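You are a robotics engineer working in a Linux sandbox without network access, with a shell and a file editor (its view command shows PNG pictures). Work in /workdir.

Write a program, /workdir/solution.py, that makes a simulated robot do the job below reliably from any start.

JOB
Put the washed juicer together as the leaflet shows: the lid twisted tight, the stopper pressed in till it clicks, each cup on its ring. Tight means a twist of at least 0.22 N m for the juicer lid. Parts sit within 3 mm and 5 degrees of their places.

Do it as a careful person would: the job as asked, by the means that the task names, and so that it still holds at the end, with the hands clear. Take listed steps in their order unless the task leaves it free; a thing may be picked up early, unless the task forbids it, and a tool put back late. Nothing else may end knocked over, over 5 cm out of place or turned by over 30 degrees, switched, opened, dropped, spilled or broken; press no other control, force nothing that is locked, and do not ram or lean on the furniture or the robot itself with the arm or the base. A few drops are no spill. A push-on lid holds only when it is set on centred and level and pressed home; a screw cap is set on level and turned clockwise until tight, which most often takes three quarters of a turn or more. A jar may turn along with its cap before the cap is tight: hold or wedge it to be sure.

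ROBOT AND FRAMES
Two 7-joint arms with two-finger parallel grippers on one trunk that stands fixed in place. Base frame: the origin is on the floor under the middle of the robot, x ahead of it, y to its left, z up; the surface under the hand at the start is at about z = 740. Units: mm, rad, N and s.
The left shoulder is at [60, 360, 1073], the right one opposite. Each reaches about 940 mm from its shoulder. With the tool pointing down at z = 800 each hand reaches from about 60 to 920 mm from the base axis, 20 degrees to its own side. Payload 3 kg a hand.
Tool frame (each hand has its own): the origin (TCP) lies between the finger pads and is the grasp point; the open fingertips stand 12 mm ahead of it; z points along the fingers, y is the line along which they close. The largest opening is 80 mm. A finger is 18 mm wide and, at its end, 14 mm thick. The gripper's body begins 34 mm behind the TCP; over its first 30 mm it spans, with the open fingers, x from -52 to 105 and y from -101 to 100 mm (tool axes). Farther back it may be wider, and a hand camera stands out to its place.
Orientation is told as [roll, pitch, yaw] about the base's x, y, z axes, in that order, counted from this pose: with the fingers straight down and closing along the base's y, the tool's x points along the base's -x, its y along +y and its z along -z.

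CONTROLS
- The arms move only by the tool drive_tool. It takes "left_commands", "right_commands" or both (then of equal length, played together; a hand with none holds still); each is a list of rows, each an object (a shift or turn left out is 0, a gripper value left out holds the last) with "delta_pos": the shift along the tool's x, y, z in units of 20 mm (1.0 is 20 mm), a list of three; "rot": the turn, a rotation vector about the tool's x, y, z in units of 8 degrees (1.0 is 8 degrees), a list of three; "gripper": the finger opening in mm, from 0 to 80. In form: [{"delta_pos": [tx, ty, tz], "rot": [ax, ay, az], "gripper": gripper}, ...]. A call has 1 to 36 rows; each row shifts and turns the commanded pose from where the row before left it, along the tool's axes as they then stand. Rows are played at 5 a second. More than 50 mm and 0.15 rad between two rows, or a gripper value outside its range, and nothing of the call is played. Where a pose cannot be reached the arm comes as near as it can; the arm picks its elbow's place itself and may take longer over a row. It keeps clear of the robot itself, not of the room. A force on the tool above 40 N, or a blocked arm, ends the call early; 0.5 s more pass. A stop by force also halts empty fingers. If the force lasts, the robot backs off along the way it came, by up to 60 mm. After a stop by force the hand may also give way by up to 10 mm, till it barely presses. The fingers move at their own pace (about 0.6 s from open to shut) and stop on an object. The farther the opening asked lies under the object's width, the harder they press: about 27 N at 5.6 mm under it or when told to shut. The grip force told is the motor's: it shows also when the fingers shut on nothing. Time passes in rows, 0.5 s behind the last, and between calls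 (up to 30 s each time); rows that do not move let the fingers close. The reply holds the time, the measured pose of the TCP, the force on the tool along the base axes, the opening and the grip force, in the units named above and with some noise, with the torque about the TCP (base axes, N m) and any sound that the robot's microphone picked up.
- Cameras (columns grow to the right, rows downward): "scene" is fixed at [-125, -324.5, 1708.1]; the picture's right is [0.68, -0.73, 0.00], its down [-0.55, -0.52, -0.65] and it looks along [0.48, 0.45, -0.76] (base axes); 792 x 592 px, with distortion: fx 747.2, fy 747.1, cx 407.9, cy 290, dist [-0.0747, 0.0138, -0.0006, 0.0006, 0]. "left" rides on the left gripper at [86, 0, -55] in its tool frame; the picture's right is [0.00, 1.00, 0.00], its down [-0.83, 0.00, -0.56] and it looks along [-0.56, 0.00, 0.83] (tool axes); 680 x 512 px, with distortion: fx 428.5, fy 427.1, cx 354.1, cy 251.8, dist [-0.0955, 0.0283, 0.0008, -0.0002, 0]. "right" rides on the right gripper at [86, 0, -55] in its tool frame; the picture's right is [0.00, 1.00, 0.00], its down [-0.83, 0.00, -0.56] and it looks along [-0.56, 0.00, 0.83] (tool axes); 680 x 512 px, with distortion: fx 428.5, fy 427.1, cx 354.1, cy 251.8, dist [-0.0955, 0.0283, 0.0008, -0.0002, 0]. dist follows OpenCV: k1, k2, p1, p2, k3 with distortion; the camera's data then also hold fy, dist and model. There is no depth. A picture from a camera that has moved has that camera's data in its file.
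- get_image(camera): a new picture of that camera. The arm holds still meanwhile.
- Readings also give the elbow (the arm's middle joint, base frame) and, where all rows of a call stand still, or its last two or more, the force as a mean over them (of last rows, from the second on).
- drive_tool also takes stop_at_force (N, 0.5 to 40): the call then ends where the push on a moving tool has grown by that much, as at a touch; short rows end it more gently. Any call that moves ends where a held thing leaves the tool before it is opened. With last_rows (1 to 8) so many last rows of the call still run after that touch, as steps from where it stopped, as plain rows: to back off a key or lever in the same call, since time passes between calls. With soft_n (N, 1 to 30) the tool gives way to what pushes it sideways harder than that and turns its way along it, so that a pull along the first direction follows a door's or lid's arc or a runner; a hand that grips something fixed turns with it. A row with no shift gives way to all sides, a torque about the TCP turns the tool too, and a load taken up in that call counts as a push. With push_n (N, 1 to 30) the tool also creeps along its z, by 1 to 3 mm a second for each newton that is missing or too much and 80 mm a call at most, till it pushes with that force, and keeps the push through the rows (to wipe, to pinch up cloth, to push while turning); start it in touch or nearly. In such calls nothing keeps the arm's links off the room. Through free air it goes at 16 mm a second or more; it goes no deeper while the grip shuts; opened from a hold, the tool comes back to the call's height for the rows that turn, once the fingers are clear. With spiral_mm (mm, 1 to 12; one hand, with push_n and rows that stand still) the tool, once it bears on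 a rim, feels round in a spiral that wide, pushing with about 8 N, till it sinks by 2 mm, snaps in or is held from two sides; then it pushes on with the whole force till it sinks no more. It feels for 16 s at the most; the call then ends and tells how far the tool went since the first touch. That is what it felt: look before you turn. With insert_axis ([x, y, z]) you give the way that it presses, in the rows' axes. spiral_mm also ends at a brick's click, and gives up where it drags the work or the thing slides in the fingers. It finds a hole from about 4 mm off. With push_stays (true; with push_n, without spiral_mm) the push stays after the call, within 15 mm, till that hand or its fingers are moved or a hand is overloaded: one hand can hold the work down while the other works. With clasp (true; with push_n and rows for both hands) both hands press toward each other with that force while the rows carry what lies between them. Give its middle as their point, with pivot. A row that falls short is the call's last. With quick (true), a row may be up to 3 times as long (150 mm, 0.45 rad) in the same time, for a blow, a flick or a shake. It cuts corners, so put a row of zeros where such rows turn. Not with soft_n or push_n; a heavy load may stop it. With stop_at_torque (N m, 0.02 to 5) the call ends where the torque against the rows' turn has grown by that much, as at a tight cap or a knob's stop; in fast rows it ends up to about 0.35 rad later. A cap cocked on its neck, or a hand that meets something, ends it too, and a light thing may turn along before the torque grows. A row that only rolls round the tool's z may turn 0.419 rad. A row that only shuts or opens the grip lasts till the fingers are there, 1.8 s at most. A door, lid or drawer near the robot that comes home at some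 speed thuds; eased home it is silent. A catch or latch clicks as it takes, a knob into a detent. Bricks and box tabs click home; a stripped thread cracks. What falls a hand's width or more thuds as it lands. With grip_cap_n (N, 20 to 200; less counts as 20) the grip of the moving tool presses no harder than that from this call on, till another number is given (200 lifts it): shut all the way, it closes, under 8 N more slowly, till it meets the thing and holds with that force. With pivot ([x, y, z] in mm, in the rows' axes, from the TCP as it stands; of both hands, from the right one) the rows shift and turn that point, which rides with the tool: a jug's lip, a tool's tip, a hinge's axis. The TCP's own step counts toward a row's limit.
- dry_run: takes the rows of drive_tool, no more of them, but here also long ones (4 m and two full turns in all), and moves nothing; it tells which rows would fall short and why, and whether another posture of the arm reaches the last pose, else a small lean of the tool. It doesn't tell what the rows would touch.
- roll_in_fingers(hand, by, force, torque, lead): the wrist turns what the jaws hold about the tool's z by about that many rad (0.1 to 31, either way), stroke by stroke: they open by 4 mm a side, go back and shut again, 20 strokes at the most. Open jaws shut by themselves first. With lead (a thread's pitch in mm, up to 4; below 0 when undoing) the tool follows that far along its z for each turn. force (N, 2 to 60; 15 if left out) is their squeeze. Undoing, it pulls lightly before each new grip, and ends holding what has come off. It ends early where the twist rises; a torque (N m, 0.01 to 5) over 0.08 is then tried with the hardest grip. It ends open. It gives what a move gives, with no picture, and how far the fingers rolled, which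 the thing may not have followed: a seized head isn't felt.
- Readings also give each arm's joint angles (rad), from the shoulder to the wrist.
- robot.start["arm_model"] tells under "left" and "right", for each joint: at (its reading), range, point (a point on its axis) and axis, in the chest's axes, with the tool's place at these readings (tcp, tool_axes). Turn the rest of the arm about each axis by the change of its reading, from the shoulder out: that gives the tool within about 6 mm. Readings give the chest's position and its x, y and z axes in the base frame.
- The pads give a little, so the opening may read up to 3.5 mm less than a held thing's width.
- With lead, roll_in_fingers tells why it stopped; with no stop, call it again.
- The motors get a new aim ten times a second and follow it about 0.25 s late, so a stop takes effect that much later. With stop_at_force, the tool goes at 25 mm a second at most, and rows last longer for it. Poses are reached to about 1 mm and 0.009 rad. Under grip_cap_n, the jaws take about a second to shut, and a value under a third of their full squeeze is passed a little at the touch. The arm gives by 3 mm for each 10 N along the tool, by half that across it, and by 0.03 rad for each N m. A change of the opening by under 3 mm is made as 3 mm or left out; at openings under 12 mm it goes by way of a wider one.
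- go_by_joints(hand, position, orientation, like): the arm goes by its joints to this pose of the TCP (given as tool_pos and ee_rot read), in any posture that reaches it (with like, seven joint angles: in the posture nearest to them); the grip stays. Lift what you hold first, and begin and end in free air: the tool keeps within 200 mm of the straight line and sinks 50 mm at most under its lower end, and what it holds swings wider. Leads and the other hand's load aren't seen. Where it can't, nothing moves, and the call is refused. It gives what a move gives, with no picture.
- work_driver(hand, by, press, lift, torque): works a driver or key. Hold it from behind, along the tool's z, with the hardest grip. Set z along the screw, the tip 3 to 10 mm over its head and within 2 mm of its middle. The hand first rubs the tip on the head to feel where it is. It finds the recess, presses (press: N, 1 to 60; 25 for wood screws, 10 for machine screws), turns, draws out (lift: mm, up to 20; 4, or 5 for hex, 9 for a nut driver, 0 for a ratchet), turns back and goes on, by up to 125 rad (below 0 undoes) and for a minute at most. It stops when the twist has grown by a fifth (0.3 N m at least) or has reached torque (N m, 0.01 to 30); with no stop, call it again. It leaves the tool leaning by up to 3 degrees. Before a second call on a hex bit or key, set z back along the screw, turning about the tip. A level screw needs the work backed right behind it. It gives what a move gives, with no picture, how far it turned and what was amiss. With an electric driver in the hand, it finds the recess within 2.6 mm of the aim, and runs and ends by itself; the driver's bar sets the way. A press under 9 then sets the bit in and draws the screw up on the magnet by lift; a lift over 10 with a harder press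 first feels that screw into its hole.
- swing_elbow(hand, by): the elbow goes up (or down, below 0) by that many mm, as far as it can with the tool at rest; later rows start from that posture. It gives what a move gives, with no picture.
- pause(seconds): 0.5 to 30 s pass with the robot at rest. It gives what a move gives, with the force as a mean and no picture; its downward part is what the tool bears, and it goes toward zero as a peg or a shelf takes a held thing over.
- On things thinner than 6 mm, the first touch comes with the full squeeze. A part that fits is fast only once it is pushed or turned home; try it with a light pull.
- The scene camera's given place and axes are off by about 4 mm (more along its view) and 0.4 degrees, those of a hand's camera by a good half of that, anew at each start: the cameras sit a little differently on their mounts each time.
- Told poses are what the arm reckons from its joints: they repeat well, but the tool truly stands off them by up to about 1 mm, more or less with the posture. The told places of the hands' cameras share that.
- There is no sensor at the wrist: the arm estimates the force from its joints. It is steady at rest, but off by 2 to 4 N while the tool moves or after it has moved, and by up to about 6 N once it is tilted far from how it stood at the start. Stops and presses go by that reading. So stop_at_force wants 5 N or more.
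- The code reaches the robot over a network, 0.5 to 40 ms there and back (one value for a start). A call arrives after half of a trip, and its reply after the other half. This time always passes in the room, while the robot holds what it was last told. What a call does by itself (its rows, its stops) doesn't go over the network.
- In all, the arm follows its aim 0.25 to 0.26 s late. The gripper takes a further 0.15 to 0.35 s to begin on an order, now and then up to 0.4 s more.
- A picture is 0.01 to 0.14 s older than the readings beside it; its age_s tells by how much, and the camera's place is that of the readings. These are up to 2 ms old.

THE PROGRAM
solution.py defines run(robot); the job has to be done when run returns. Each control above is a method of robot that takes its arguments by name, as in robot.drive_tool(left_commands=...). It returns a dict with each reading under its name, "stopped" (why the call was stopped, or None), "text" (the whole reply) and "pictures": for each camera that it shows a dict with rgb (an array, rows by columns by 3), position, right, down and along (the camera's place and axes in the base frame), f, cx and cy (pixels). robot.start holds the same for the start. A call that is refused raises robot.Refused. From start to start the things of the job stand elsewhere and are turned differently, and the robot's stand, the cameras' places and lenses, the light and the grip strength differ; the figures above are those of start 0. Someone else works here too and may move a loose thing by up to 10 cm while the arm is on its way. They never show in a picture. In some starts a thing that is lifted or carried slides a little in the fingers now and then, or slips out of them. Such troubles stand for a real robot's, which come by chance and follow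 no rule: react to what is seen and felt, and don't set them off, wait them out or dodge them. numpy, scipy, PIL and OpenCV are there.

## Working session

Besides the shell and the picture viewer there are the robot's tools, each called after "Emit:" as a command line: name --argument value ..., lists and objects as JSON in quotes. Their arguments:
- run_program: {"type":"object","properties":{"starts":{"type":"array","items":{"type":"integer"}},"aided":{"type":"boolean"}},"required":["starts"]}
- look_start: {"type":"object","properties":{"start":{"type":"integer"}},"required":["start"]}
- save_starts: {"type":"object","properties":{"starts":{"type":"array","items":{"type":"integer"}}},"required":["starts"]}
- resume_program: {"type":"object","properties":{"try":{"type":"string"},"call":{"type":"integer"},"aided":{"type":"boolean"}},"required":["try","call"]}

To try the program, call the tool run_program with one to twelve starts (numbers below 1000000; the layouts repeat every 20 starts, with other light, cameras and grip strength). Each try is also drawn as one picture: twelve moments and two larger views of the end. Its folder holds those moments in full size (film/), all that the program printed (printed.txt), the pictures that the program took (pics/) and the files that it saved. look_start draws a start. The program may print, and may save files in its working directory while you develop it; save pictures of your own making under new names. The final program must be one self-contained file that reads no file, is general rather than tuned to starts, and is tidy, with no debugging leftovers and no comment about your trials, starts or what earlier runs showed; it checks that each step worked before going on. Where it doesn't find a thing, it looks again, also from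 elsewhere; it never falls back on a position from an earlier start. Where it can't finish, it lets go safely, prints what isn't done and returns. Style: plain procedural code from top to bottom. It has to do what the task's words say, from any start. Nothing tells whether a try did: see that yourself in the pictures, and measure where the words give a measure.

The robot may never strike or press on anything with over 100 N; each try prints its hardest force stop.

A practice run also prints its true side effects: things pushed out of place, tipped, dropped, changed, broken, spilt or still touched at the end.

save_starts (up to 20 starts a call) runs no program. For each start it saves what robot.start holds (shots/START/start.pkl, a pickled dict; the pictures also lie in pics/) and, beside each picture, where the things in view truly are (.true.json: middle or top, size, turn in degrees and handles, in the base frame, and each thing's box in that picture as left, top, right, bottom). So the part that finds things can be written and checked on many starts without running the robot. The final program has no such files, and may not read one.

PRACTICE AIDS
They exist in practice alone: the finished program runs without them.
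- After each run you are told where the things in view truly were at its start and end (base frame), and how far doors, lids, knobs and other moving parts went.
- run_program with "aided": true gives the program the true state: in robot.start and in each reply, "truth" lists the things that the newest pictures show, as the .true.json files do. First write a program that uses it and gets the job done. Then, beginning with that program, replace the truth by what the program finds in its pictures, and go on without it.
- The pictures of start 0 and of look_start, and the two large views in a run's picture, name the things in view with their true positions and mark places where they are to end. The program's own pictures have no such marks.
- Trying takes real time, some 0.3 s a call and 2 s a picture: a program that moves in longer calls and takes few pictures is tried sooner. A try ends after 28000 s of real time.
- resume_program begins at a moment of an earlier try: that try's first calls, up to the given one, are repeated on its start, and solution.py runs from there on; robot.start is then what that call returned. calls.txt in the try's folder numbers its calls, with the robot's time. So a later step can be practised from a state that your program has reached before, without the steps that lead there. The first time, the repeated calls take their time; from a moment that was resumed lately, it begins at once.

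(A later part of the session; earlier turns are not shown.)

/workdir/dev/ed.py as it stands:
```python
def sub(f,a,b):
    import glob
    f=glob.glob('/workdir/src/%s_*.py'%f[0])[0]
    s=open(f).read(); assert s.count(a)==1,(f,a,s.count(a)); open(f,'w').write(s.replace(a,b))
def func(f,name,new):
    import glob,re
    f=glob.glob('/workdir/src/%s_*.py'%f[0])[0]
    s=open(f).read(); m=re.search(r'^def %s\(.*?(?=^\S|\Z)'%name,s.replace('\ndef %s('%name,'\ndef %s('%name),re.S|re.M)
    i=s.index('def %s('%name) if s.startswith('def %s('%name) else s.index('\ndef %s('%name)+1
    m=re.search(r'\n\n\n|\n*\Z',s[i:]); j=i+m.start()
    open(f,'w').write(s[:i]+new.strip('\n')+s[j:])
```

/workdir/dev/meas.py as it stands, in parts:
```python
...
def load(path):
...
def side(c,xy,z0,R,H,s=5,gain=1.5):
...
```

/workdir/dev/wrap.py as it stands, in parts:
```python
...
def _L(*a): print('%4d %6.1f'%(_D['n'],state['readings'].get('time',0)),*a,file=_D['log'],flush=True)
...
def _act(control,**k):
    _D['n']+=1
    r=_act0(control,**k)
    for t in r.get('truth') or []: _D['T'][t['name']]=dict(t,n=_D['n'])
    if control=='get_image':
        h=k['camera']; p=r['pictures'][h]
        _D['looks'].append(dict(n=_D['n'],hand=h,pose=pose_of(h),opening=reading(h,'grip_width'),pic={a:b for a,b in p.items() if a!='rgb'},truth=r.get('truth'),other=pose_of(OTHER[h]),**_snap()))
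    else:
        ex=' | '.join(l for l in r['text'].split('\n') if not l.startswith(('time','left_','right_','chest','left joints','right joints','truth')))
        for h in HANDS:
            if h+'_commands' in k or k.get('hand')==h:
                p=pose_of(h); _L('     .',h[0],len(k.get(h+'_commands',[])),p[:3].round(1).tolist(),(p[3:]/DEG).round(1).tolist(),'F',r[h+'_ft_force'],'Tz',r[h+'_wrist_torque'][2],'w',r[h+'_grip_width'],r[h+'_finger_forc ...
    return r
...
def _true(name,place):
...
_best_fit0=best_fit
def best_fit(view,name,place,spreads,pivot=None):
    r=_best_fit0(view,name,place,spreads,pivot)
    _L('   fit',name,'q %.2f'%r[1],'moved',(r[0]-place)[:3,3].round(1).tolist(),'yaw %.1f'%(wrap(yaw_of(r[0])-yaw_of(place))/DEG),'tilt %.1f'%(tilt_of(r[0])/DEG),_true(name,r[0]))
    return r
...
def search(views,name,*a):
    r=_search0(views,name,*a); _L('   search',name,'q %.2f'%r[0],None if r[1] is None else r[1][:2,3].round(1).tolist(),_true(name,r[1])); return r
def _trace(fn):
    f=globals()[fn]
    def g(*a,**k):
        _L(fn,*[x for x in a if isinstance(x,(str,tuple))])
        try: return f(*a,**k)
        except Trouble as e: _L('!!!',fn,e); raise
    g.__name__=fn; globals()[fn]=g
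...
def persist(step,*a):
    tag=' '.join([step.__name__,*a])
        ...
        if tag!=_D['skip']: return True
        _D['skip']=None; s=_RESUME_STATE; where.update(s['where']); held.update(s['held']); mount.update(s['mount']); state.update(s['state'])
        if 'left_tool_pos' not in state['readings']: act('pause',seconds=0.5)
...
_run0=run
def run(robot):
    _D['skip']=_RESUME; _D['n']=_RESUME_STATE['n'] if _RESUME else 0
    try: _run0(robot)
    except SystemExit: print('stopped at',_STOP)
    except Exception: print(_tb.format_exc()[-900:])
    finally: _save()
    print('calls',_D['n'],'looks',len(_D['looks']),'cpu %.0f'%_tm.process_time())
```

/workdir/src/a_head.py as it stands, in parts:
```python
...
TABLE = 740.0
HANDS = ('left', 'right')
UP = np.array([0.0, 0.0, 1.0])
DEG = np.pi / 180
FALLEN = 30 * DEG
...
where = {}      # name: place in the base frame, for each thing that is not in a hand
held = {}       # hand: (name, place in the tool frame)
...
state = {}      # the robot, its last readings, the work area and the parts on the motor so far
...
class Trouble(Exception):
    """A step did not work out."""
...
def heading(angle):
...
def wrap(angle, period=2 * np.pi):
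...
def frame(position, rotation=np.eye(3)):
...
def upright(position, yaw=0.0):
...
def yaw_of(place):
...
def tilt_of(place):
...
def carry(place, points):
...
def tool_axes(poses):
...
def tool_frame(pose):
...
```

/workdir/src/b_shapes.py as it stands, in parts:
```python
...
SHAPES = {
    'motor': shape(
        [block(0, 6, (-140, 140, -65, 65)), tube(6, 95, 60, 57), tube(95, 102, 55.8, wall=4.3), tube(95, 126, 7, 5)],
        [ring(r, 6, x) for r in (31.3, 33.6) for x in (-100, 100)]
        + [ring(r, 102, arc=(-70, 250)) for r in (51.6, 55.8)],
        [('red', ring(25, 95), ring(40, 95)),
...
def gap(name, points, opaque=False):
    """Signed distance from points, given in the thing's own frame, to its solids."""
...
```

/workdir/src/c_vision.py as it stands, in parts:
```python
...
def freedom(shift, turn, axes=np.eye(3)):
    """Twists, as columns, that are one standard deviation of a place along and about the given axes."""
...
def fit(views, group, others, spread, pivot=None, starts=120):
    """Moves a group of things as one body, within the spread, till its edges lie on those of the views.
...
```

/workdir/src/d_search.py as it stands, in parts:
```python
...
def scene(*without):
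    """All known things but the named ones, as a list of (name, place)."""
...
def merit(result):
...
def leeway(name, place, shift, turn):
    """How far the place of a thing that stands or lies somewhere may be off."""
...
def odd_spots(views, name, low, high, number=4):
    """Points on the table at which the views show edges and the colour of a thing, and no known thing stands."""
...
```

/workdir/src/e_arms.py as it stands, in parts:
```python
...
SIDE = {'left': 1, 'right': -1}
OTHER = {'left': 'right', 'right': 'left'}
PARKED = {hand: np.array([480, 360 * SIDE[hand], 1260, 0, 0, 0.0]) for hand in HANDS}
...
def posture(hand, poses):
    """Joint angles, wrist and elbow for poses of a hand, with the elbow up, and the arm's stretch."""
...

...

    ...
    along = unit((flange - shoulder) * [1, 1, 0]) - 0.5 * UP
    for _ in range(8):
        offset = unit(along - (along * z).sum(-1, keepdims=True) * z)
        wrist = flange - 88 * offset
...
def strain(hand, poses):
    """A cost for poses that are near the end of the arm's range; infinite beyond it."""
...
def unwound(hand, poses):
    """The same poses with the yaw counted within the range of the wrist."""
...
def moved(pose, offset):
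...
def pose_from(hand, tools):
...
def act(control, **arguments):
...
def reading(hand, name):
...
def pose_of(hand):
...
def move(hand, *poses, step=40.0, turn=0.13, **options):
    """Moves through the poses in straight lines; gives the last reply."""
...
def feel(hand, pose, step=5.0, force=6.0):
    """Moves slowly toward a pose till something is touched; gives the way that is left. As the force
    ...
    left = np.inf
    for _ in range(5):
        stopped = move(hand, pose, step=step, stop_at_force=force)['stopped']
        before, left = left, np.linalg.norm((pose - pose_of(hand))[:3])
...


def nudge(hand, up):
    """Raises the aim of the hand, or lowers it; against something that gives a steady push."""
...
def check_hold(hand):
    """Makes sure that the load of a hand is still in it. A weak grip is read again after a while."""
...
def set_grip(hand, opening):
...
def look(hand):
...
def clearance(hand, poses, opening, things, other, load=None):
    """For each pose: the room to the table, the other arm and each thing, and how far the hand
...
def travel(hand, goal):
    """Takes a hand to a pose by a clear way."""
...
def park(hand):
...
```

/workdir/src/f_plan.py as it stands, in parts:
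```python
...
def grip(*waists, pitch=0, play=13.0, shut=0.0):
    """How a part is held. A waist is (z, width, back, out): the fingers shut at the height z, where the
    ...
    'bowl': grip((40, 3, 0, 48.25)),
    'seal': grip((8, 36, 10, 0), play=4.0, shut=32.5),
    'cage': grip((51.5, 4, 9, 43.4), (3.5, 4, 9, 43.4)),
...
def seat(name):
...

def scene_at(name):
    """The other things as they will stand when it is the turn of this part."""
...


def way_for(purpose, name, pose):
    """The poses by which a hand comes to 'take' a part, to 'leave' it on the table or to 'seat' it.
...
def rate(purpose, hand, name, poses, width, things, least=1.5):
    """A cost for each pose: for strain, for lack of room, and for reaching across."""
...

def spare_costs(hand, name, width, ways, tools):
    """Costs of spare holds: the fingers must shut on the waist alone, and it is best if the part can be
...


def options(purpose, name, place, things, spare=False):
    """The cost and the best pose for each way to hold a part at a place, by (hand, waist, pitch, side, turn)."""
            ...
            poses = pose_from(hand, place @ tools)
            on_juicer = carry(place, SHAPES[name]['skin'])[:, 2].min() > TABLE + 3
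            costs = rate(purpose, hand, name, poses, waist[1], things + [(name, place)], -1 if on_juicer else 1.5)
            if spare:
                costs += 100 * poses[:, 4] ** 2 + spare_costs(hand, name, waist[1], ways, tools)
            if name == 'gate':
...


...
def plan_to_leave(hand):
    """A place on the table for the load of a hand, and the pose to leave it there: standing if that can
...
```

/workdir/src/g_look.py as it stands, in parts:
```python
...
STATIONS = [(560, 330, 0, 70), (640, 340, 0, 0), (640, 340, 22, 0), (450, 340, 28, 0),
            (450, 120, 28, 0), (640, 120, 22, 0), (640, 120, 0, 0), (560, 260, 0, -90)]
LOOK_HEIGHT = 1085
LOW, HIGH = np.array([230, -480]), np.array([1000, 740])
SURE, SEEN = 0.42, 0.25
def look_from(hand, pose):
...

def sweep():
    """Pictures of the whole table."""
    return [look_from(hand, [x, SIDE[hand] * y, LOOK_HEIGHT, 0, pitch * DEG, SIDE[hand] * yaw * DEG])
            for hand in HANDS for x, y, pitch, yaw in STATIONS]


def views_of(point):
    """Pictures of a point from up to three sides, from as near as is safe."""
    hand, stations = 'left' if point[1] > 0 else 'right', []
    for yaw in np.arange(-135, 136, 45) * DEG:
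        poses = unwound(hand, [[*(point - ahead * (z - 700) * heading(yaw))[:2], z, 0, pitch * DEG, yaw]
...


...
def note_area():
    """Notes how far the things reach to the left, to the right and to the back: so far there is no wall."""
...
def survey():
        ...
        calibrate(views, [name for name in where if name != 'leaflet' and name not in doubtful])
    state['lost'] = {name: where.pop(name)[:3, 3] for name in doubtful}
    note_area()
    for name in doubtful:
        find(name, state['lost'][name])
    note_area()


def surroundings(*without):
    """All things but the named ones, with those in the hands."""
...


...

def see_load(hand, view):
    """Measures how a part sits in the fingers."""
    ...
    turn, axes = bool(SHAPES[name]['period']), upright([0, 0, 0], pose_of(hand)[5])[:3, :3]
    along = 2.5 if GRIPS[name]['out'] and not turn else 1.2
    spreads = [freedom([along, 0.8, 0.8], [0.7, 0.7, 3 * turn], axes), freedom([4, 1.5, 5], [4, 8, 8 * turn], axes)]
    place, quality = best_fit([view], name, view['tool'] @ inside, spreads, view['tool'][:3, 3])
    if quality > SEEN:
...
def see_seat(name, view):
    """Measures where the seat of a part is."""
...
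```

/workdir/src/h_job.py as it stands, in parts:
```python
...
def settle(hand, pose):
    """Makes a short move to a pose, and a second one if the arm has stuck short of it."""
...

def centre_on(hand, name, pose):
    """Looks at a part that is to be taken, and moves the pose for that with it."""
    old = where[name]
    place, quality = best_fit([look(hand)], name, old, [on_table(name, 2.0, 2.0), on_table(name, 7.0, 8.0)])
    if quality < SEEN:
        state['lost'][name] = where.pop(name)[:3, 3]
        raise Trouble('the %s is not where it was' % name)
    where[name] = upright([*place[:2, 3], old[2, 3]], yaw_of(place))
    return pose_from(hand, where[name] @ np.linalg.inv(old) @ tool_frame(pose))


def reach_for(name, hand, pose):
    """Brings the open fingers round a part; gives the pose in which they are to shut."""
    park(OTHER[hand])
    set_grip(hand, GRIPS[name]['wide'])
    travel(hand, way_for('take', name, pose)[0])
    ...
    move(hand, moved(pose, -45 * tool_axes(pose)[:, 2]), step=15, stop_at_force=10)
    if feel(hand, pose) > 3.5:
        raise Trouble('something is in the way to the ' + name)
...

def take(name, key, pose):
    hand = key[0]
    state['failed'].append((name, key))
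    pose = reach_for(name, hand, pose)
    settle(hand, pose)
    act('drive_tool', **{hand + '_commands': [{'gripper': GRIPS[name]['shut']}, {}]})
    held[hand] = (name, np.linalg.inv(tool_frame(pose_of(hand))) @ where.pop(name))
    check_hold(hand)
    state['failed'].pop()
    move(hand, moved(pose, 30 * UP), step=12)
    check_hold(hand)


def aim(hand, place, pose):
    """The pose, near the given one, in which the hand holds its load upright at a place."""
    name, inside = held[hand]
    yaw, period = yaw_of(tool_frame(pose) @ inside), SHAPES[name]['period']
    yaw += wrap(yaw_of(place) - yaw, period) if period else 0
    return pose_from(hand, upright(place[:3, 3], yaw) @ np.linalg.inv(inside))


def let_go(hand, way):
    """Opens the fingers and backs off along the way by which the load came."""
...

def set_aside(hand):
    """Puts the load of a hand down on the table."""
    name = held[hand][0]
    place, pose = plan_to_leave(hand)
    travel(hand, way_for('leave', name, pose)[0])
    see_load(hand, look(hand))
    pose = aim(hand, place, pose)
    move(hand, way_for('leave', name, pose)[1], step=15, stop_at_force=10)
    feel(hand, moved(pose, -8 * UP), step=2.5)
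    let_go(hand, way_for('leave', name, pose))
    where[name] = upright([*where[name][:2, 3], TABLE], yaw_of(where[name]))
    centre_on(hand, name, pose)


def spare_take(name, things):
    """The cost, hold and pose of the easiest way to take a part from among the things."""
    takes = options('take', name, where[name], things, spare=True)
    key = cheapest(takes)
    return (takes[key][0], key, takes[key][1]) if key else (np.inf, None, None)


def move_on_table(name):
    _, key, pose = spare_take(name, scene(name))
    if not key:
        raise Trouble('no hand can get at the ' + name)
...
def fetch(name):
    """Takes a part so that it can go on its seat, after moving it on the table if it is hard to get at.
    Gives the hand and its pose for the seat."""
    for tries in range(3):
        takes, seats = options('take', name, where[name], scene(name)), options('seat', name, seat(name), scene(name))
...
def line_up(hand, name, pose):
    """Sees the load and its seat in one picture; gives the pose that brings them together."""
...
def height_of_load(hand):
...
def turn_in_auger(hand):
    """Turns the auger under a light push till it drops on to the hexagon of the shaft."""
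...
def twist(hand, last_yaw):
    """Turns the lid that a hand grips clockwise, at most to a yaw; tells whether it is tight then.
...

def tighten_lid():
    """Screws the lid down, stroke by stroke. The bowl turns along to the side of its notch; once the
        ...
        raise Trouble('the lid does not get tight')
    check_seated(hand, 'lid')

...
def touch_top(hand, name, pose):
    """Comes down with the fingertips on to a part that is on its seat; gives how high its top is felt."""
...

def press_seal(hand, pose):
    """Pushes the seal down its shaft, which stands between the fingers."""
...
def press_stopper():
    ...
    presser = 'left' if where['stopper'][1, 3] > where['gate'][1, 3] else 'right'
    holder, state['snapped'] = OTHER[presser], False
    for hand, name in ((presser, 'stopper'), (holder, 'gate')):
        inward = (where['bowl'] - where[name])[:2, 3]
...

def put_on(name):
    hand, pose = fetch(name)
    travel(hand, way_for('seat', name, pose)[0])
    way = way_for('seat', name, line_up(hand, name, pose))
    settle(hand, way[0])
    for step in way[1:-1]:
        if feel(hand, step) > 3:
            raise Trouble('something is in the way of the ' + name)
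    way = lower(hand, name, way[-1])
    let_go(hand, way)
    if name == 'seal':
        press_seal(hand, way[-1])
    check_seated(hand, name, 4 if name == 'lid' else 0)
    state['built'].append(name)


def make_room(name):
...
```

```bash
cd /workdir/dev; export OMP_NUM_THREADS=1 OPENBLAS_NUM_THREADS=1; cat > _e.py <<'EOF'
from ed import *
func('e','balls','''
def hand_balls(opening):
    """Balls that enclose the hand, as rows of x, y, z and radius in the tool frame."""
    parts = [(x, side * (opening / 2 + y), z, r) for side in (1, -1) for out, z, y, r in
             ((6.5, 9, 7, 3), (3, 5, 7, 7), (3, -2, 7, 7), (3, -9, 8, 8), (3, -17, 11, 10), (3, -26, 14, 12)) for x in (-out, out)]
    parts += [(x, y, -46, 12) for x in (-10, 10) for y in np.linspace(-91, 91, 13)]
    parts += [(0, y, -78, 33) for y in np.linspace(-73, 73, 5)]
    parts += [(-38, 0, -60, 20), (86, -5, -66, 19), (86, 5, -66, 19), (55, 0, -82, 14), (0, -60, -127, 36),
              (0, 0, -135, 50), (0, 0, -175, 54), (0, 0, -207, 64)]
    return np.array(parts, float)


def balls(hand, poses, opening, load=None):
    """Centres and radii of balls that enclose the hand, its forearm and its load, a (name, place in the tool)."""
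    parts = hand_balls(opening)
    if load:
        skin = SHAPES[load[0]]['skin']
        parts = np.vstack([parts, [(*point, 2) for point in carry(load[1], skin[::len(skin) // 90 + 1])]])
    _, wrist, elbow, _ = posture(hand, poses)
    arm = wrist[:, None] + np.linspace(0, 1, 6)[:, None] * (elbow - wrist)[:, None]
    centres = poses[:, None, :3] + np.einsum('pij,bj->pbi', tool_axes(poses), parts[:, :3])
    return np.concatenate([centres, arm], 1), np.append(parts[:, 3], [64] * 6)
''')
func('f','spare_costs','''
def spare_costs(name, width, ways, tools):
    """Costs of spare holds: the fingers must shut on the waist alone, and it is best if the part can be
    stood up without the hand meeting the table."""
    parts = hand_balls(width + 2)
    centres = np.array([carry(tool, parts[:, :3]) for tool in tools])
    room, pitch = (centres[..., 2] - parts[:, 3]).min(1), abs(ways[:, 0])
    costs = np.where((room > 1.5) & (pitch <= 65), 0.3 * np.maximum(16 - room, 0) ** 2, 300 + 3 * pitch)
    return np.where((gap(name, centres) - parts[:, 3]).min(1) > -1.5, costs, np.inf)
''')
sub('f',"spare_costs(hand, name, waist","spare_costs(name, waist")
sub('f',"grip((8, 36, 10, 0), play=4.0, shut=32.5)","grip((8, 33.5, 10, 0), play=5.5, shut=32.5)")
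sub('f',"""            on_juicer = carry(place, SHAPES[name]['skin'])[:, 2].min() > TABLE + 3
            costs = rate(purpose, hand, name, poses, waist[1], things + [(name, place)], -1 if on_juicer else 1.5)""",
"""            costs = rate(purpose, hand, name, poses, waist[1], things + [(name, place)], -1 if raised(name, place) else 1.5)""")
sub('f',"def scene_at(",'''def raised(name, place):
    """Whether a part at a place is off the table, and so on the juicer."""
    return carry(place, SHAPES[name]['skin'])[:, 2].min() > TABLE + 4


def scene_at(''')
# ---- looking
func('g','sweep','''
def sweep():
    """Pictures of the whole table."""
    views = []
    for hand in HANDS:
        poses = np.array([[x, SIDE[hand] * y, LOOK_HEIGHT, 0, pitch * DEG, SIDE[hand] * yaw * DEG] for x, y, pitch, yaw in STATIONS])
        room = clearance(hand, poses, 80, scene(), PARKED[OTHER[hand]])[0].min(1)
        views += [look_from(hand, pose) for pose in poses[room > 20]]
    return views
''')
func('g','views_of','''
def views_of(point, heights, number=3):
    """Pictures of a point from several sides, each from the least of the heights over it that is safe."""
    stations = {hand: [] for hand in HANDS}
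    for hand in HANDS:
        for yaw in np.arange(-135, 136, 45) * DEG:
            poses = unwound(hand, [[*point + high * UP - ahead * (high + 40) * heading(yaw), 0, pitch * DEG, yaw]
                                   for pitch, ahead in ((-10, 0.6), (0, 0.4), (22, 0.08)) for high in heights])
            room, beyond = clearance(hand, poses, 80, scene(), PARKED[OTHER[hand]])
            costs = strain(hand, poses) + 0.3 * (poses[:, 2] - point[2]) + 10 * yaw ** 2 - 0.05 * SIDE[hand] * point[1]
            costs = np.where((room.min(1) > 25) & (beyond == 0), np.minimum(costs, 900), 999)
            stations[hand].append((costs.min(), yaw, poses[costs.argmin()]))
        stations[hand] = sorted(stations[hand], key=lambda station: station[0])[:number]
    hand = min(HANDS, key=lambda hand: sum(station[0] for station in stations[hand]))
    return [look_from(hand, pose) for cost, _, pose in sorted(stations[hand], key=lambda station: station[1]) if cost < 900]
''')
func('g','on_seat','''
def better(*findings):
    """The best of some findings, each a (quality, place)."""
    return max(findings, key=lambda finding: finding[0])


def best_fit(views, name, place, spreads, pivot=None):
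    """Fits a thing within each spread in turn; a later, wider one has to fit clearly better.
    Gives how well the views bear the thing out, and its place."""
    best = (-1.0, place)
    for spread in spreads:
        result = fit(views, [(name, place)], surroundings(name), spread, pivot)
        if merit(result) > best[0] + 0.1:
            best = (merit(result), result['motion'] @ place)
    return best


def surroundings(*without):
    """All things but the named ones, with those in the hands."""
    loads = [(name, tool_frame(pose_of(hand)) @ inside) for hand, (name, inside) in held.items() if name not in without]
    return scene(*without) + loads


def on_seat(name, ideal, views):
    """Looks for a part on its seat, where it may be cocked."""
    turn = 2.0 * bool(SHAPES[name]['period'])
    spreads = [freedom([1.2, 1.2, 0.7], [0.5, 0.5, turn]), freedom([4, 4, 5], [5, 5, 2 * turn])]
    return best_fit(views, name, ideal, spreads, carry(ideal, SHAPES[name]['middle']))


def anyhow(views, name, low, high):
    """Looks for a part that stands or lies on the table between two corners."""
    return better(search(views, name, low, high), search_fallen(views, name, odd_spots(views, name, low, high)))
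''')
func('g','find','''
def find(name):
    """Looks for a lost part: on its seat if it was lost there, on the table close by, then all over."""
    near, goal, views, best = state['lost'][name], seat(name), [], (0.0, None)
    if near[2] > TABLE + 4 and np.linalg.norm((near - goal[:3, 3])[:2]) < 60:
        seen = views_of(goal[:3, 3], (130, 180, 230))
        best = better(best, on_seat(name, goal, seen), on_seat(name, frame(12 * UP) @ goal, seen))
    if best[0] < SURE:
        views = views_of(np.append(near[:2], TABLE), (200, 270, 345))
        best = better(best, anyhow(views, name, near[:2] - 170, near[:2] + 170))
    if best[0] < SURE:
        best = better(best, anyhow(views + sweep(), name, LOW, HIGH))
    if best[0] > 0 and not raised(name, best[1]) and (tilt_of(best[1]) > FALLEN or best[0] < SURE or name == 'gate'):
        where[name] = best[1]
        spot = np.append(carry(best[1], SHAPES[name]['middle'])[:2], TABLE)
        views = views_of(spot, SHAPES[name]['reach'] + np.array([80, 120, 170, 230]))
        del where[name]
        best = better(search(views, name, spot[:2] - 25, spot[:2] + 25), search_fallen(views, name, [spot]))
    if best[0] < SEEN:
        raise Trouble('the %s is not to be seen' % name)
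    where[name] = best[1]
    del state['lost'][name]


def lose(name):
    state['lost'][name] = carry(where.pop(name), SHAPES[name]['middle'] * [1, 1, 0])
''')
s=open('/workdir/src/g_look.py').read()
i=s.rindex('def surroundings'); j=s.index('def see_load'); s=s[:i]+s[j:]
s=s.replace("place, quality = best_fit","quality, place = best_fit").replace("""    state['lost'] = {name: where.pop(name)[:3, 3] for name in doubtful}
    note_area()
    for name in doubtful:
        find(name, state['lost'][name])
""","""    for name in doubtful:
        lose(name)
    note_area()
    for name in doubtful:
        find(name)
""").replace("GRIPS[name]['out'] and","GRIPS[name]['waists'][0][3] and")
open('/workdir/src/g_look.py','w').write(s)
# ---- job
func('h','centre_on','''
def centre_on(hand, name, pose):
    """Looks at a part that is to be taken, and moves the pose for that with it."""
    old = where[name]
    spreads = [leeway(name, old, 2.0, 2.0), leeway(name, old, 5.0, 8.0)]
    quality, place = best_fit([look(hand)], name, old, spreads, carry(old, SHAPES[name]['middle']))
    if quality < SEEN or np.linalg.norm((place - old)[:3, 3]) > 10:
        lose(name)
        raise Trouble('the %s is not where it was' % name)
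    if tilt_of(old) < 2 * DEG:
        place[2, 3] = old[2, 3]
    where[name] = place
    return pose_from(hand, place @ np.linalg.inv(old) @ tool_frame(pose))
''')
sub('h','def reach_for(name, hand, pose):','def reach_for(name, hand, pose, width):')
sub('h',"set_grip(hand, GRIPS[name]['wide'])","set_grip(hand, min(width + WIDER, 80))")
sub('h',"if feel(hand, pose) > 3.5:","if feel(hand, pose) > 4.5:")
func('h','take','''
def take(name, key, pose):
    """Takes a part by a hold, and lifts it clear."""
    (hand, (_, width, _, on_wall)), hold = key[:2], GRIPS[name]
    state['failed'].append((name, key))
    pose = reach_for(name, hand, pose, width)
    settle(hand, pose)
    act('drive_tool', **{hand + '_commands': [{'gripper': width + 6}, {'gripper': hold['shut']}, {}]})
    found = reading(hand, 'grip_width')
    if not on_wall and not hold['shut'] and all(abs(found + 1 - waist[1]) > 2.8 for waist in hold['waists']):
        set_grip(hand, min(width + WIDER, 80))
        lose(name)
        raise Trouble('the %s is not as wide as it should be' % name)
    place = where.pop(name)
    if name == 'gate' and tilt_of(place) < FALLEN:
        place = place @ upright([0, 0, 0], wrap(pose[5] + (found < 16) * np.pi / 2 - yaw_of(place), np.pi))
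    held[hand] = (name, np.linalg.inv(tool_frame(pose_of(hand))) @ place)
    check_hold(hand)
    state['failed'].pop()
    move(hand, *way_for('seat', name, pose)[-2::-1] if raised(name, place) else [moved(pose, 30 * UP)], step=12)
    check_hold(hand)
''')
func('h','let_go','''
def back_off(hand, way):
    """Goes back along a way."""
    offset = (pose_of(hand) - way[-1]) * [1, 1, 0, 1, 1, 1]
    move(hand, *[pose + offset for pose in way[-3::-1]], step=15, stop_at_force=12)


def let_go(hand, way):
    """Opens the fingers and backs off along the way by which the load came."""
    name, inside = held.pop(hand)
    where[name] = tool_frame(pose_of(hand)) @ inside
    set_grip(hand, min(reading(hand, 'grip_width') + GRIPS[name]['play'], 80))
    back_off(hand, way)
''')
func('h','set_aside','''
def set_aside(hand):
    """Puts the load of a hand down on the table."""
    name = held[hand][0]
    place, pose = plan_to_leave(hand)
    standing = tilt_of(place) < FALLEN
    travel(hand, way_for('leave', name, pose)[0])
    if standing:
        see_load(hand, look(hand))
        pose = aim(hand, place, pose)
    way = way_for('leave', name, pose)
    settle(hand, way[0])
    move(hand, way[1], step=15, stop_at_force=10)
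    if feel(hand, moved(pose, -8 * UP), step=2.5) > 14:
        state['blocked'].append(place[:3, 3])
        raise Trouble('something is in the way on the table')
    let_go(hand, way)
    if standing:
        where[name] = upright([*where[name][:2, 3], TABLE], yaw_of(where[name]))
        centre_on(hand, name, pose)
    else:
        lose(name)
        find(name)
''')
sub('h',"    for tries in range(3):","    for tries in range(4):")
func('h','lower','''
def lower(hand, name, way):
    """Lets the load down on to its seat; where it catches, lifts it and tries a little to one side.
    Gives the way by which it went."""
    settle(hand, way[0])
    for step in way[1:-1]:
        if feel(hand, step) > 4.5:
            raise Trouble('something is in the way of the ' + name)
    pose = way[-1]
    for attempt in range(7):
        way = way_for('seat', name, line_up(hand, name, pose))
        aside = 0.9 * heading(pose[5] + attempt * np.pi / 2) * (attempt > 1)
        pose = moved(way[-1], aside)
        settle(hand, moved(way[-2], aside))
        for lift in np.arange(way[-2][2] - pose[2] - 8, 0, -16):
            if feel(hand, moved(pose, lift * UP), step=2.5) > 2:
                break
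        else:
            feel(hand, moved(pose, -3 * UP), step=2.5)
        if name == 'auger' and 8 < height_of_load(hand) < 17:
            turn_in_auger(hand)
            pose = np.append(pose[:3], pose_of(hand)[3:])
            feel(hand, moved(pose, -3 * UP), step=2.5)
        if height_of_load(hand) < (6.5 if name == 'lid' else 3):
            return way_for('seat', name, pose)
        move(hand, moved(pose_of(hand), (way[-2] - pose_of(hand))[2] * UP), step=10)
        check_hold(hand)
    raise Trouble('the %s does not go on to its seat' % name)
''')
func('h','tighten_lid','''
def stroke_of(hand):
    """A cost, and the poses at the two ends of the longest turn that a hand can give the lid."""
    z, width = GRIPS['lid']['waists'][0][:2]
    poses = unwound(hand, [[*where['lid'][:3, 3] + z * UP, 0, 0, yaw] for yaw in np.arange(0, 360, 10) * DEG])
    poses = poses[np.argsort(poses[:, 5])]
    room, beyond = clearance(hand, poses, width + WIDER, scene('lid'), PARKED[OTHER[hand]])
    costs = np.where((room.min(1) > 12) & (beyond == 0), strain(hand, poses), np.inf)
    free = np.nonzero(costs < costs.min() + 5)[0]
    stroke = poses[max(np.split(free, np.nonzero(np.diff(free) > 1)[0] + 1), key=len)]
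    if len(stroke) < 3:
        return np.inf, None, None
    return costs.min() + 5 * max(22 - len(stroke), 0), stroke[-1], stroke[0]


def tighten_lid():
    """Screws the lid down, stroke by stroke. The bowl turns along to the side of its notch; once the
    lid is tight, both are turned back to the middle."""
    hand, width = min(HANDS, key=lambda hand: stroke_of(hand)[0]), GRIPS['lid']['waists'][0][1]
    cost, first, last = stroke_of(hand)
    if cost == np.inf:
        raise Trouble('no room to turn the lid')
    pose, tight = reach_for('lid', hand, first, width), False
    for _ in range(8):
        settle(hand, pose)
        set_grip(hand, 0)
        tight = twist(hand, last[5])
        end = pose_of(hand)
        move(hand, end + [0, 0, 0, 0, 0, (4.5 if tight else 1) * DEG], turn=0.03)
        set_grip(hand, width + WIDER)
        if tight:
            break
        pose[:3] = end[:3]
        move(hand, pose, turn=0.4)
    move(hand, moved(pose_of(hand), 75 * UP), step=15, stop_at_force=12)
    where['lid'][2, 3] = seat('lid')[2, 3]
    if not tight:
        raise Trouble('the lid does not get tight')
    check_seated(hand, 'lid')
''')
func('h','check_seated','''
def resting(name):
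    """Where a part comes to rest on its seat: the lid is higher till it is screwed down."""
    return frame(4 * UP * (name == 'lid' and name not in state['built'])) @ seat(name)


def sits(name):
    """Whether a part is on its seat. The seal only has to be on its shaft, as it is pressed down later."""
    place, ideal, period = where[name], resting(name), SHAPES[name]['period']
    off = np.linalg.norm((place - ideal)[:3, 3] * [1, 1, 0.1 if name == 'seal' else 1])
    turn = wrap(yaw_of(place) - yaw_of(ideal), period) if period else 0
    if off > (2.3 if 'cup' in name else 3) or max(tilt_of(place), abs(turn)) > 5 * DEG:
        return False
    where[name] = upright([*place[:2, 3], ideal[2, 3]], yaw_of(place))
    return True


def check_seated(hand, name):
    """Looks at a part that has been let go, and notes where it sits."""
    view = look(hand)
    see_seat(name, view)
    quality, where[name] = on_seat(name, resting(name), [view])
    if quality < SEEN:
        lose(name)
    if quality < SEEN or not sits(name):
        raise Trouble('the %s does not sit right' % name)
''')
func('h','press_seal','''
def press_seal():
    """Pushes the seal down its shaft, which stands between the fingers."""
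    where['seal'] = seat('seal')
    seats = options('seat', 'seal', where['seal'], scene('seal'))
    if not seats:
        raise Trouble('no hand can get at the seal')
    key = min(seats, key=lambda key: seats[key][0] + np.linalg.norm((pose_of(key[0]) - seats[key][1])[:3]))
    hand = key[0]
    park(OTHER[hand])
    set_grip(hand, 21)
    touch_top(hand, 'seal', seats[key][1])
    nudge(hand, -3)
    high = pose_of(hand)[2] - 12 - where['seal'][2, 3] - SHAPES['seal']['height']
    nudge(hand, 60)
    if high > 3:
        raise Trouble('the seal does not go down')
''')
sub('h',"""    holder, state['snapped'] = OTHER[presser], False
""","""    holder = OTHER[presser]
    park(holder)
""")
func('h','put_on','''
def put_on(name):
    state['snapped'] = False
    if not sits(name):
        hand, pose = fetch(name)
        travel(hand, way_for('seat', name, pose)[0])
        way = way_for('seat', name, line_up(hand, name, pose))
        try:
            way = lower(hand, name, way)
        except Trouble:
            back_off(hand, way)
            raise
        let_go(hand, way)
        check_seated(hand, name)
    state['built'].append(name)
''')
func('h','recover','''
def empty_hands():
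    for hand in HANDS:
        if pose_of(hand)[2] < 1100:
            move(hand, moved(pose_of(hand), 60 * UP), step=15, stop_at_force=12)
            check_hold(hand)
    for hand in list(held):
        set_aside(hand)


def recover():
    """Gets the hands up and empty, and finds what has gone missing."""
    empty_hands()
    for name in list(state['lost']):
        find(name)
''')
sub('h',"range(5):\n        try","range(8):\n        try")
func('h','run','''
def run(robot):
    state.update(robot=robot, readings=robot.start, area=(470, -470, 900), built=['motor'], failed=[], blocked=[], lost={}, snapped=False)
    after = {'seal': press_seal, 'lid': tighten_lid, 'stopper': press_stopper}
    steps = [(survey,)] + [(make_room, name) for name in SEATS]
    for name in SEATS:
        steps += [(put_on, name)] + ([(after[name],)] if name in after else [])
    done = all(persist(*step) for step in steps)
    state['lost'].clear()
    if held:
        persist(empty_hands)
    for hand in HANDS:
        persist(park, hand)
    print('The juicer is put together.' if done else 'Not done: ' + ', '.join(name for name in SEATS if name not in state['built']))
''')
w=open('wrap.py').read()
w=w.replace("""    r=_best_fit0(view,name,place,spreads,pivot)
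    _L('   fit',name,'q %.2f'%r[1],'moved',(r[0]-place)[:3,3].round(1).tolist(),'yaw %.1f'%(wrap(yaw_of(r[0])-yaw_of(place))/DEG),'tilt %.1f'%(tilt_of(r[0])/DEG),_true(name,r[0]))""",
"""    r=_best_fit0(view,name,place,spreads,pivot)
    _L('   fit',name,'q %.2f'%r[0],'moved',(r[1]-place)[:3,3].round(1).tolist(),'yaw %.1f'%(wrap(yaw_of(r[1])-yaw_of(place))/DEG),'tilt %.1f'%(tilt_of(r[1])/DEG),_true(name,r[1]))""")
w=w.replace("def _trace(fn):","""_search_fallen0=search_fallen
def search_fallen(views,name,spots):
    t=_tm.process_time(); r=_search_fallen0(views,name,spots); _L('   fallen',name,'q %.2f'%r[0],None if r[1] is None else 'tilt %.0f'%(tilt_of(r[1])/DEG),_true(name,r[1]),'spots',[s[:2].round().tolist() for s in spots],'cpu %.0f'%(_tm.process_time()-t)); return r
def _trace(fn):""")
w=w.replace("state.update(s['state'])","state.update(s['state']); state.setdefault('blocked',[])").replace("'j3',r[h+'_joint angles'][2]","'el',round(np.linalg.norm(r[h+'_elbow']-posture(h,p)[2]))")
open('wrap.py','w').write(w)
EOF
python _e.py; cat t7.py; cat pl.py | head -30
```

```text
from pl import *
def explain(hand,goal):
    start, opening, load = pose_of(hand), reading(hand, 'grip_width'), held.get(hand)
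    ends, stuck_out = clearance(hand, np.array([start, goal]), opening, scene(), pose_of(OTHER[hand]), load)
    names=['table','arm']+[n for n,_ in scene()]; msgs=[]
    for z in (930,1050):
        a, b = moved(start, (z - start[2]) * UP), moved(goal, (z - goal[2]) * UP); way=[a,b]
        legs = [between(start, way[0], 15, 1), np.vstack([between(p, q, 15, 0.12) for p, q in zip(way, way[1:])]), between(way[-1], goal, 15, 1)]
        poses=np.vstack(legs); leg=np.repeat([0,1,2],list(map(len,legs)))
        st=strain(hand,poses); m='z%d'%z
        if not np.isfinite(st[len(legs[0]):]).all():
            k=np.nonzero(~np.isfinite(st))[0][-1]; j,_,_,sx=posture(hand,poses[k]); m+=' strain leg%d %s %d'%(leg[k],j.round(1).tolist(),sx)
        d=abs(np.diff(posture(hand, poses)[0], axis=0))
        if d.max()>0.6: m+=' jump j%d leg%d'%(d.max(0).argmax(),leg[d.max(1).argmax()])
        room, beyond = clearance(hand, poses, opening, scene(), pose_of(OTHER[hand]), load)
        needed = np.repeat([np.minimum(ends[0], 2) - 1.5, 0 * ends[0] + 12, np.minimum(ends[1], 2) - 1.5], list(map(len, legs)), 0)
        if (room<needed).any():
            i,j=np.unravel_index((room-needed).argmin(),room.shape); m+=' room %s leg%d %.0f'%(names[j],leg[i],room[i,j])
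        if beyond.max() >= stuck_out.max() + 8: m+=' beyond %d leg%d'%(beyond.max(),leg[beyond.argmax()])
        msgs.append(m)
    return '\n      NOWAY %s %s->%s %s\n'%(hand,np.append(start[:3],start[4:]/DEG).round().astype(int).tolist(),np.append(goal[:3],goal[4:]/DEG).round().astype(int).tolist(),msgs)
def go(h,goal,w):
    state['readings'][h+'_grip_width']=w; goal=unwound(h,goal)
    way=next(routes(h,goal),None); r=explain(h,goal) if way is None else ''; sethand(h,goal,w)
    return r

def take(name,key,a):
    h=key[0]; o=OTHER[h]; r=''
    if abs(pose_of(o)[2]-1260)>1: r+=go(o,PARKED[o],40)
    r+=go(h,way_for('take',name,a)[0],GRIPS[name]['wide']); held[h]=(name,np.linalg.inv(tool_frame(a))@where.pop(name)); sethand(h,moved(a,30*UP),0)
    return r
def put(name,h,b,purpose):
    way=way_for(purpose,name,b); r=go(h,way[0],20); del held[h]; sethand(h,way[0],40)
    return r
for s in map(int,sys.argv[1:]):
    setup(s); t=time.time(); out=[]
    def relay(name,tag):
        takes=options('take',name,where[name],scene(name),True); key=cheapest(takes)
        if not key: out.append('%s!NORELAY %s'%(tag,name)); return
        r=take(name,key,takes[key][1]); place,b=plan_to_leave(key[0]); r+=put(name,key[0],b,'leave'); where[name]=place
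        out.append('%s(%s %s%d c%d->%s)%s'%(tag,name,key[0][0],key[1],takes[key][0],place[:2,3].round().astype(int).tolist(),r))
    for later in SEATS:
        now,then=[options('take',later,where[later],th,True) for th in (scene(later),scene_at(later))]
        if now and (not then or then[cheapest(then)][0]>now[cheapest(now)][0]+200): relay(later,'EARLY')
    for name in SEATS:
        for k in range(2):
            takes,seats=options('take',name,where[name],scene(name)),options('seat',name,seat(name),scene(name)); key=cheapest(takes,seats)
            if k: break
            if key:
                sp=options('take',name,where[name],scene(name),True)
                if not sp or takes[key][0]<sp[cheapest(sp)][0]+150: break
            relay(name,'RELAY')
        if not key: out.append('!FAIL %s %d %d'%(name,len(takes),len(seats)))
        else:
            r=take(name,key,takes[key][1])+put(name,key[0],seats[key][1],'seat')
            out.append('%s:%s%d'%(name[:3],key[0][0],takes[key][0])+r)
        where[name]=seat(name); state['built'].append(name)
    print(s,' '.join(out),'%.0fs'%(time.time()-t),flush=True)
import vt
from vt import *
exec(''.join(open(f).read() for f in sorted(glob.glob('/workdir/src/[e-f]_*.py'))), vars(vt))
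from vt import *
def setup(s):
    m,w=pickle.load(open('/workdir/data/%d/cal.pkl'%s,'rb')); where.clear(); where.update(w); held.clear()
    T=truths(pickle.load(open('/workdir/data/%d/truth.pkl'%s,'rb')))
    for n in T:
        if n not in where or np.linalg.norm((where[n]-T[n])[:2,3])>30 and n!='leaflet': where[n]=T[n]
    state.update(built=['motor'],failed=[],readings={})
    for h in HANDS: sethand(h,[480,360*SIDE[h],1260,0,0,0],80)
    skin=np.vstack([carry(P,SHAPES[n]['skin']) for n,P in scene()])
    state['area']=(max(skin[:,1].max()+25,470),min(skin[:,1].min()-25,-470),skin[:,0].max()+25)
    state['table']=cv2.convexHull(np.array([P[:2,3] for n,P in scene()],np.float32))[:,0]
def sethand(h,p,w): state['readings'].update({h+'_tool_pos':list(p[:3]),h+'_ee_rot':list(p[3:]),h+'_grip_width':w})
def why(hand,name,place,things,purpose,pitches=None,top=3):
    hold, period = GRIPS[name], SHAPES[name]['period']
    out=[]
    for pitch in pitches or [hold['pitch']]:
        for side in (1,-1) if hold['out'] else (0,):
            for turn in range(0,360,15):
                pose = np.array([*place[:3, 3] + hold['z'] * UP, 0, pitch * DEG, yaw_of(place) + turn * DEG])
                pose = unwound(hand, moved(pose, side * hold['out'] * tool_axes(pose)[:, 1]))
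                way = way_to_take(pose) if purpose == 'take' else way_to_put(name, pose, purpose == 'seat')
                ways=np.vstack([np.linspace(way[0], way[-2], 3), np.linspace(way[-2], pose, 5)[1:], moved(way[0], 50 * UP)])
                op=hold['wide'] if purpose == 'take' else hold['loose']
                th=things+[(name,place)]
                room,b=clearance(hand,ways,op,th,PARKED[OTHER[hand]])
                names=['table','arm']+[n for n,_ in th]
                i,j=np.unravel_index(room.argmin(),room.shape)
```

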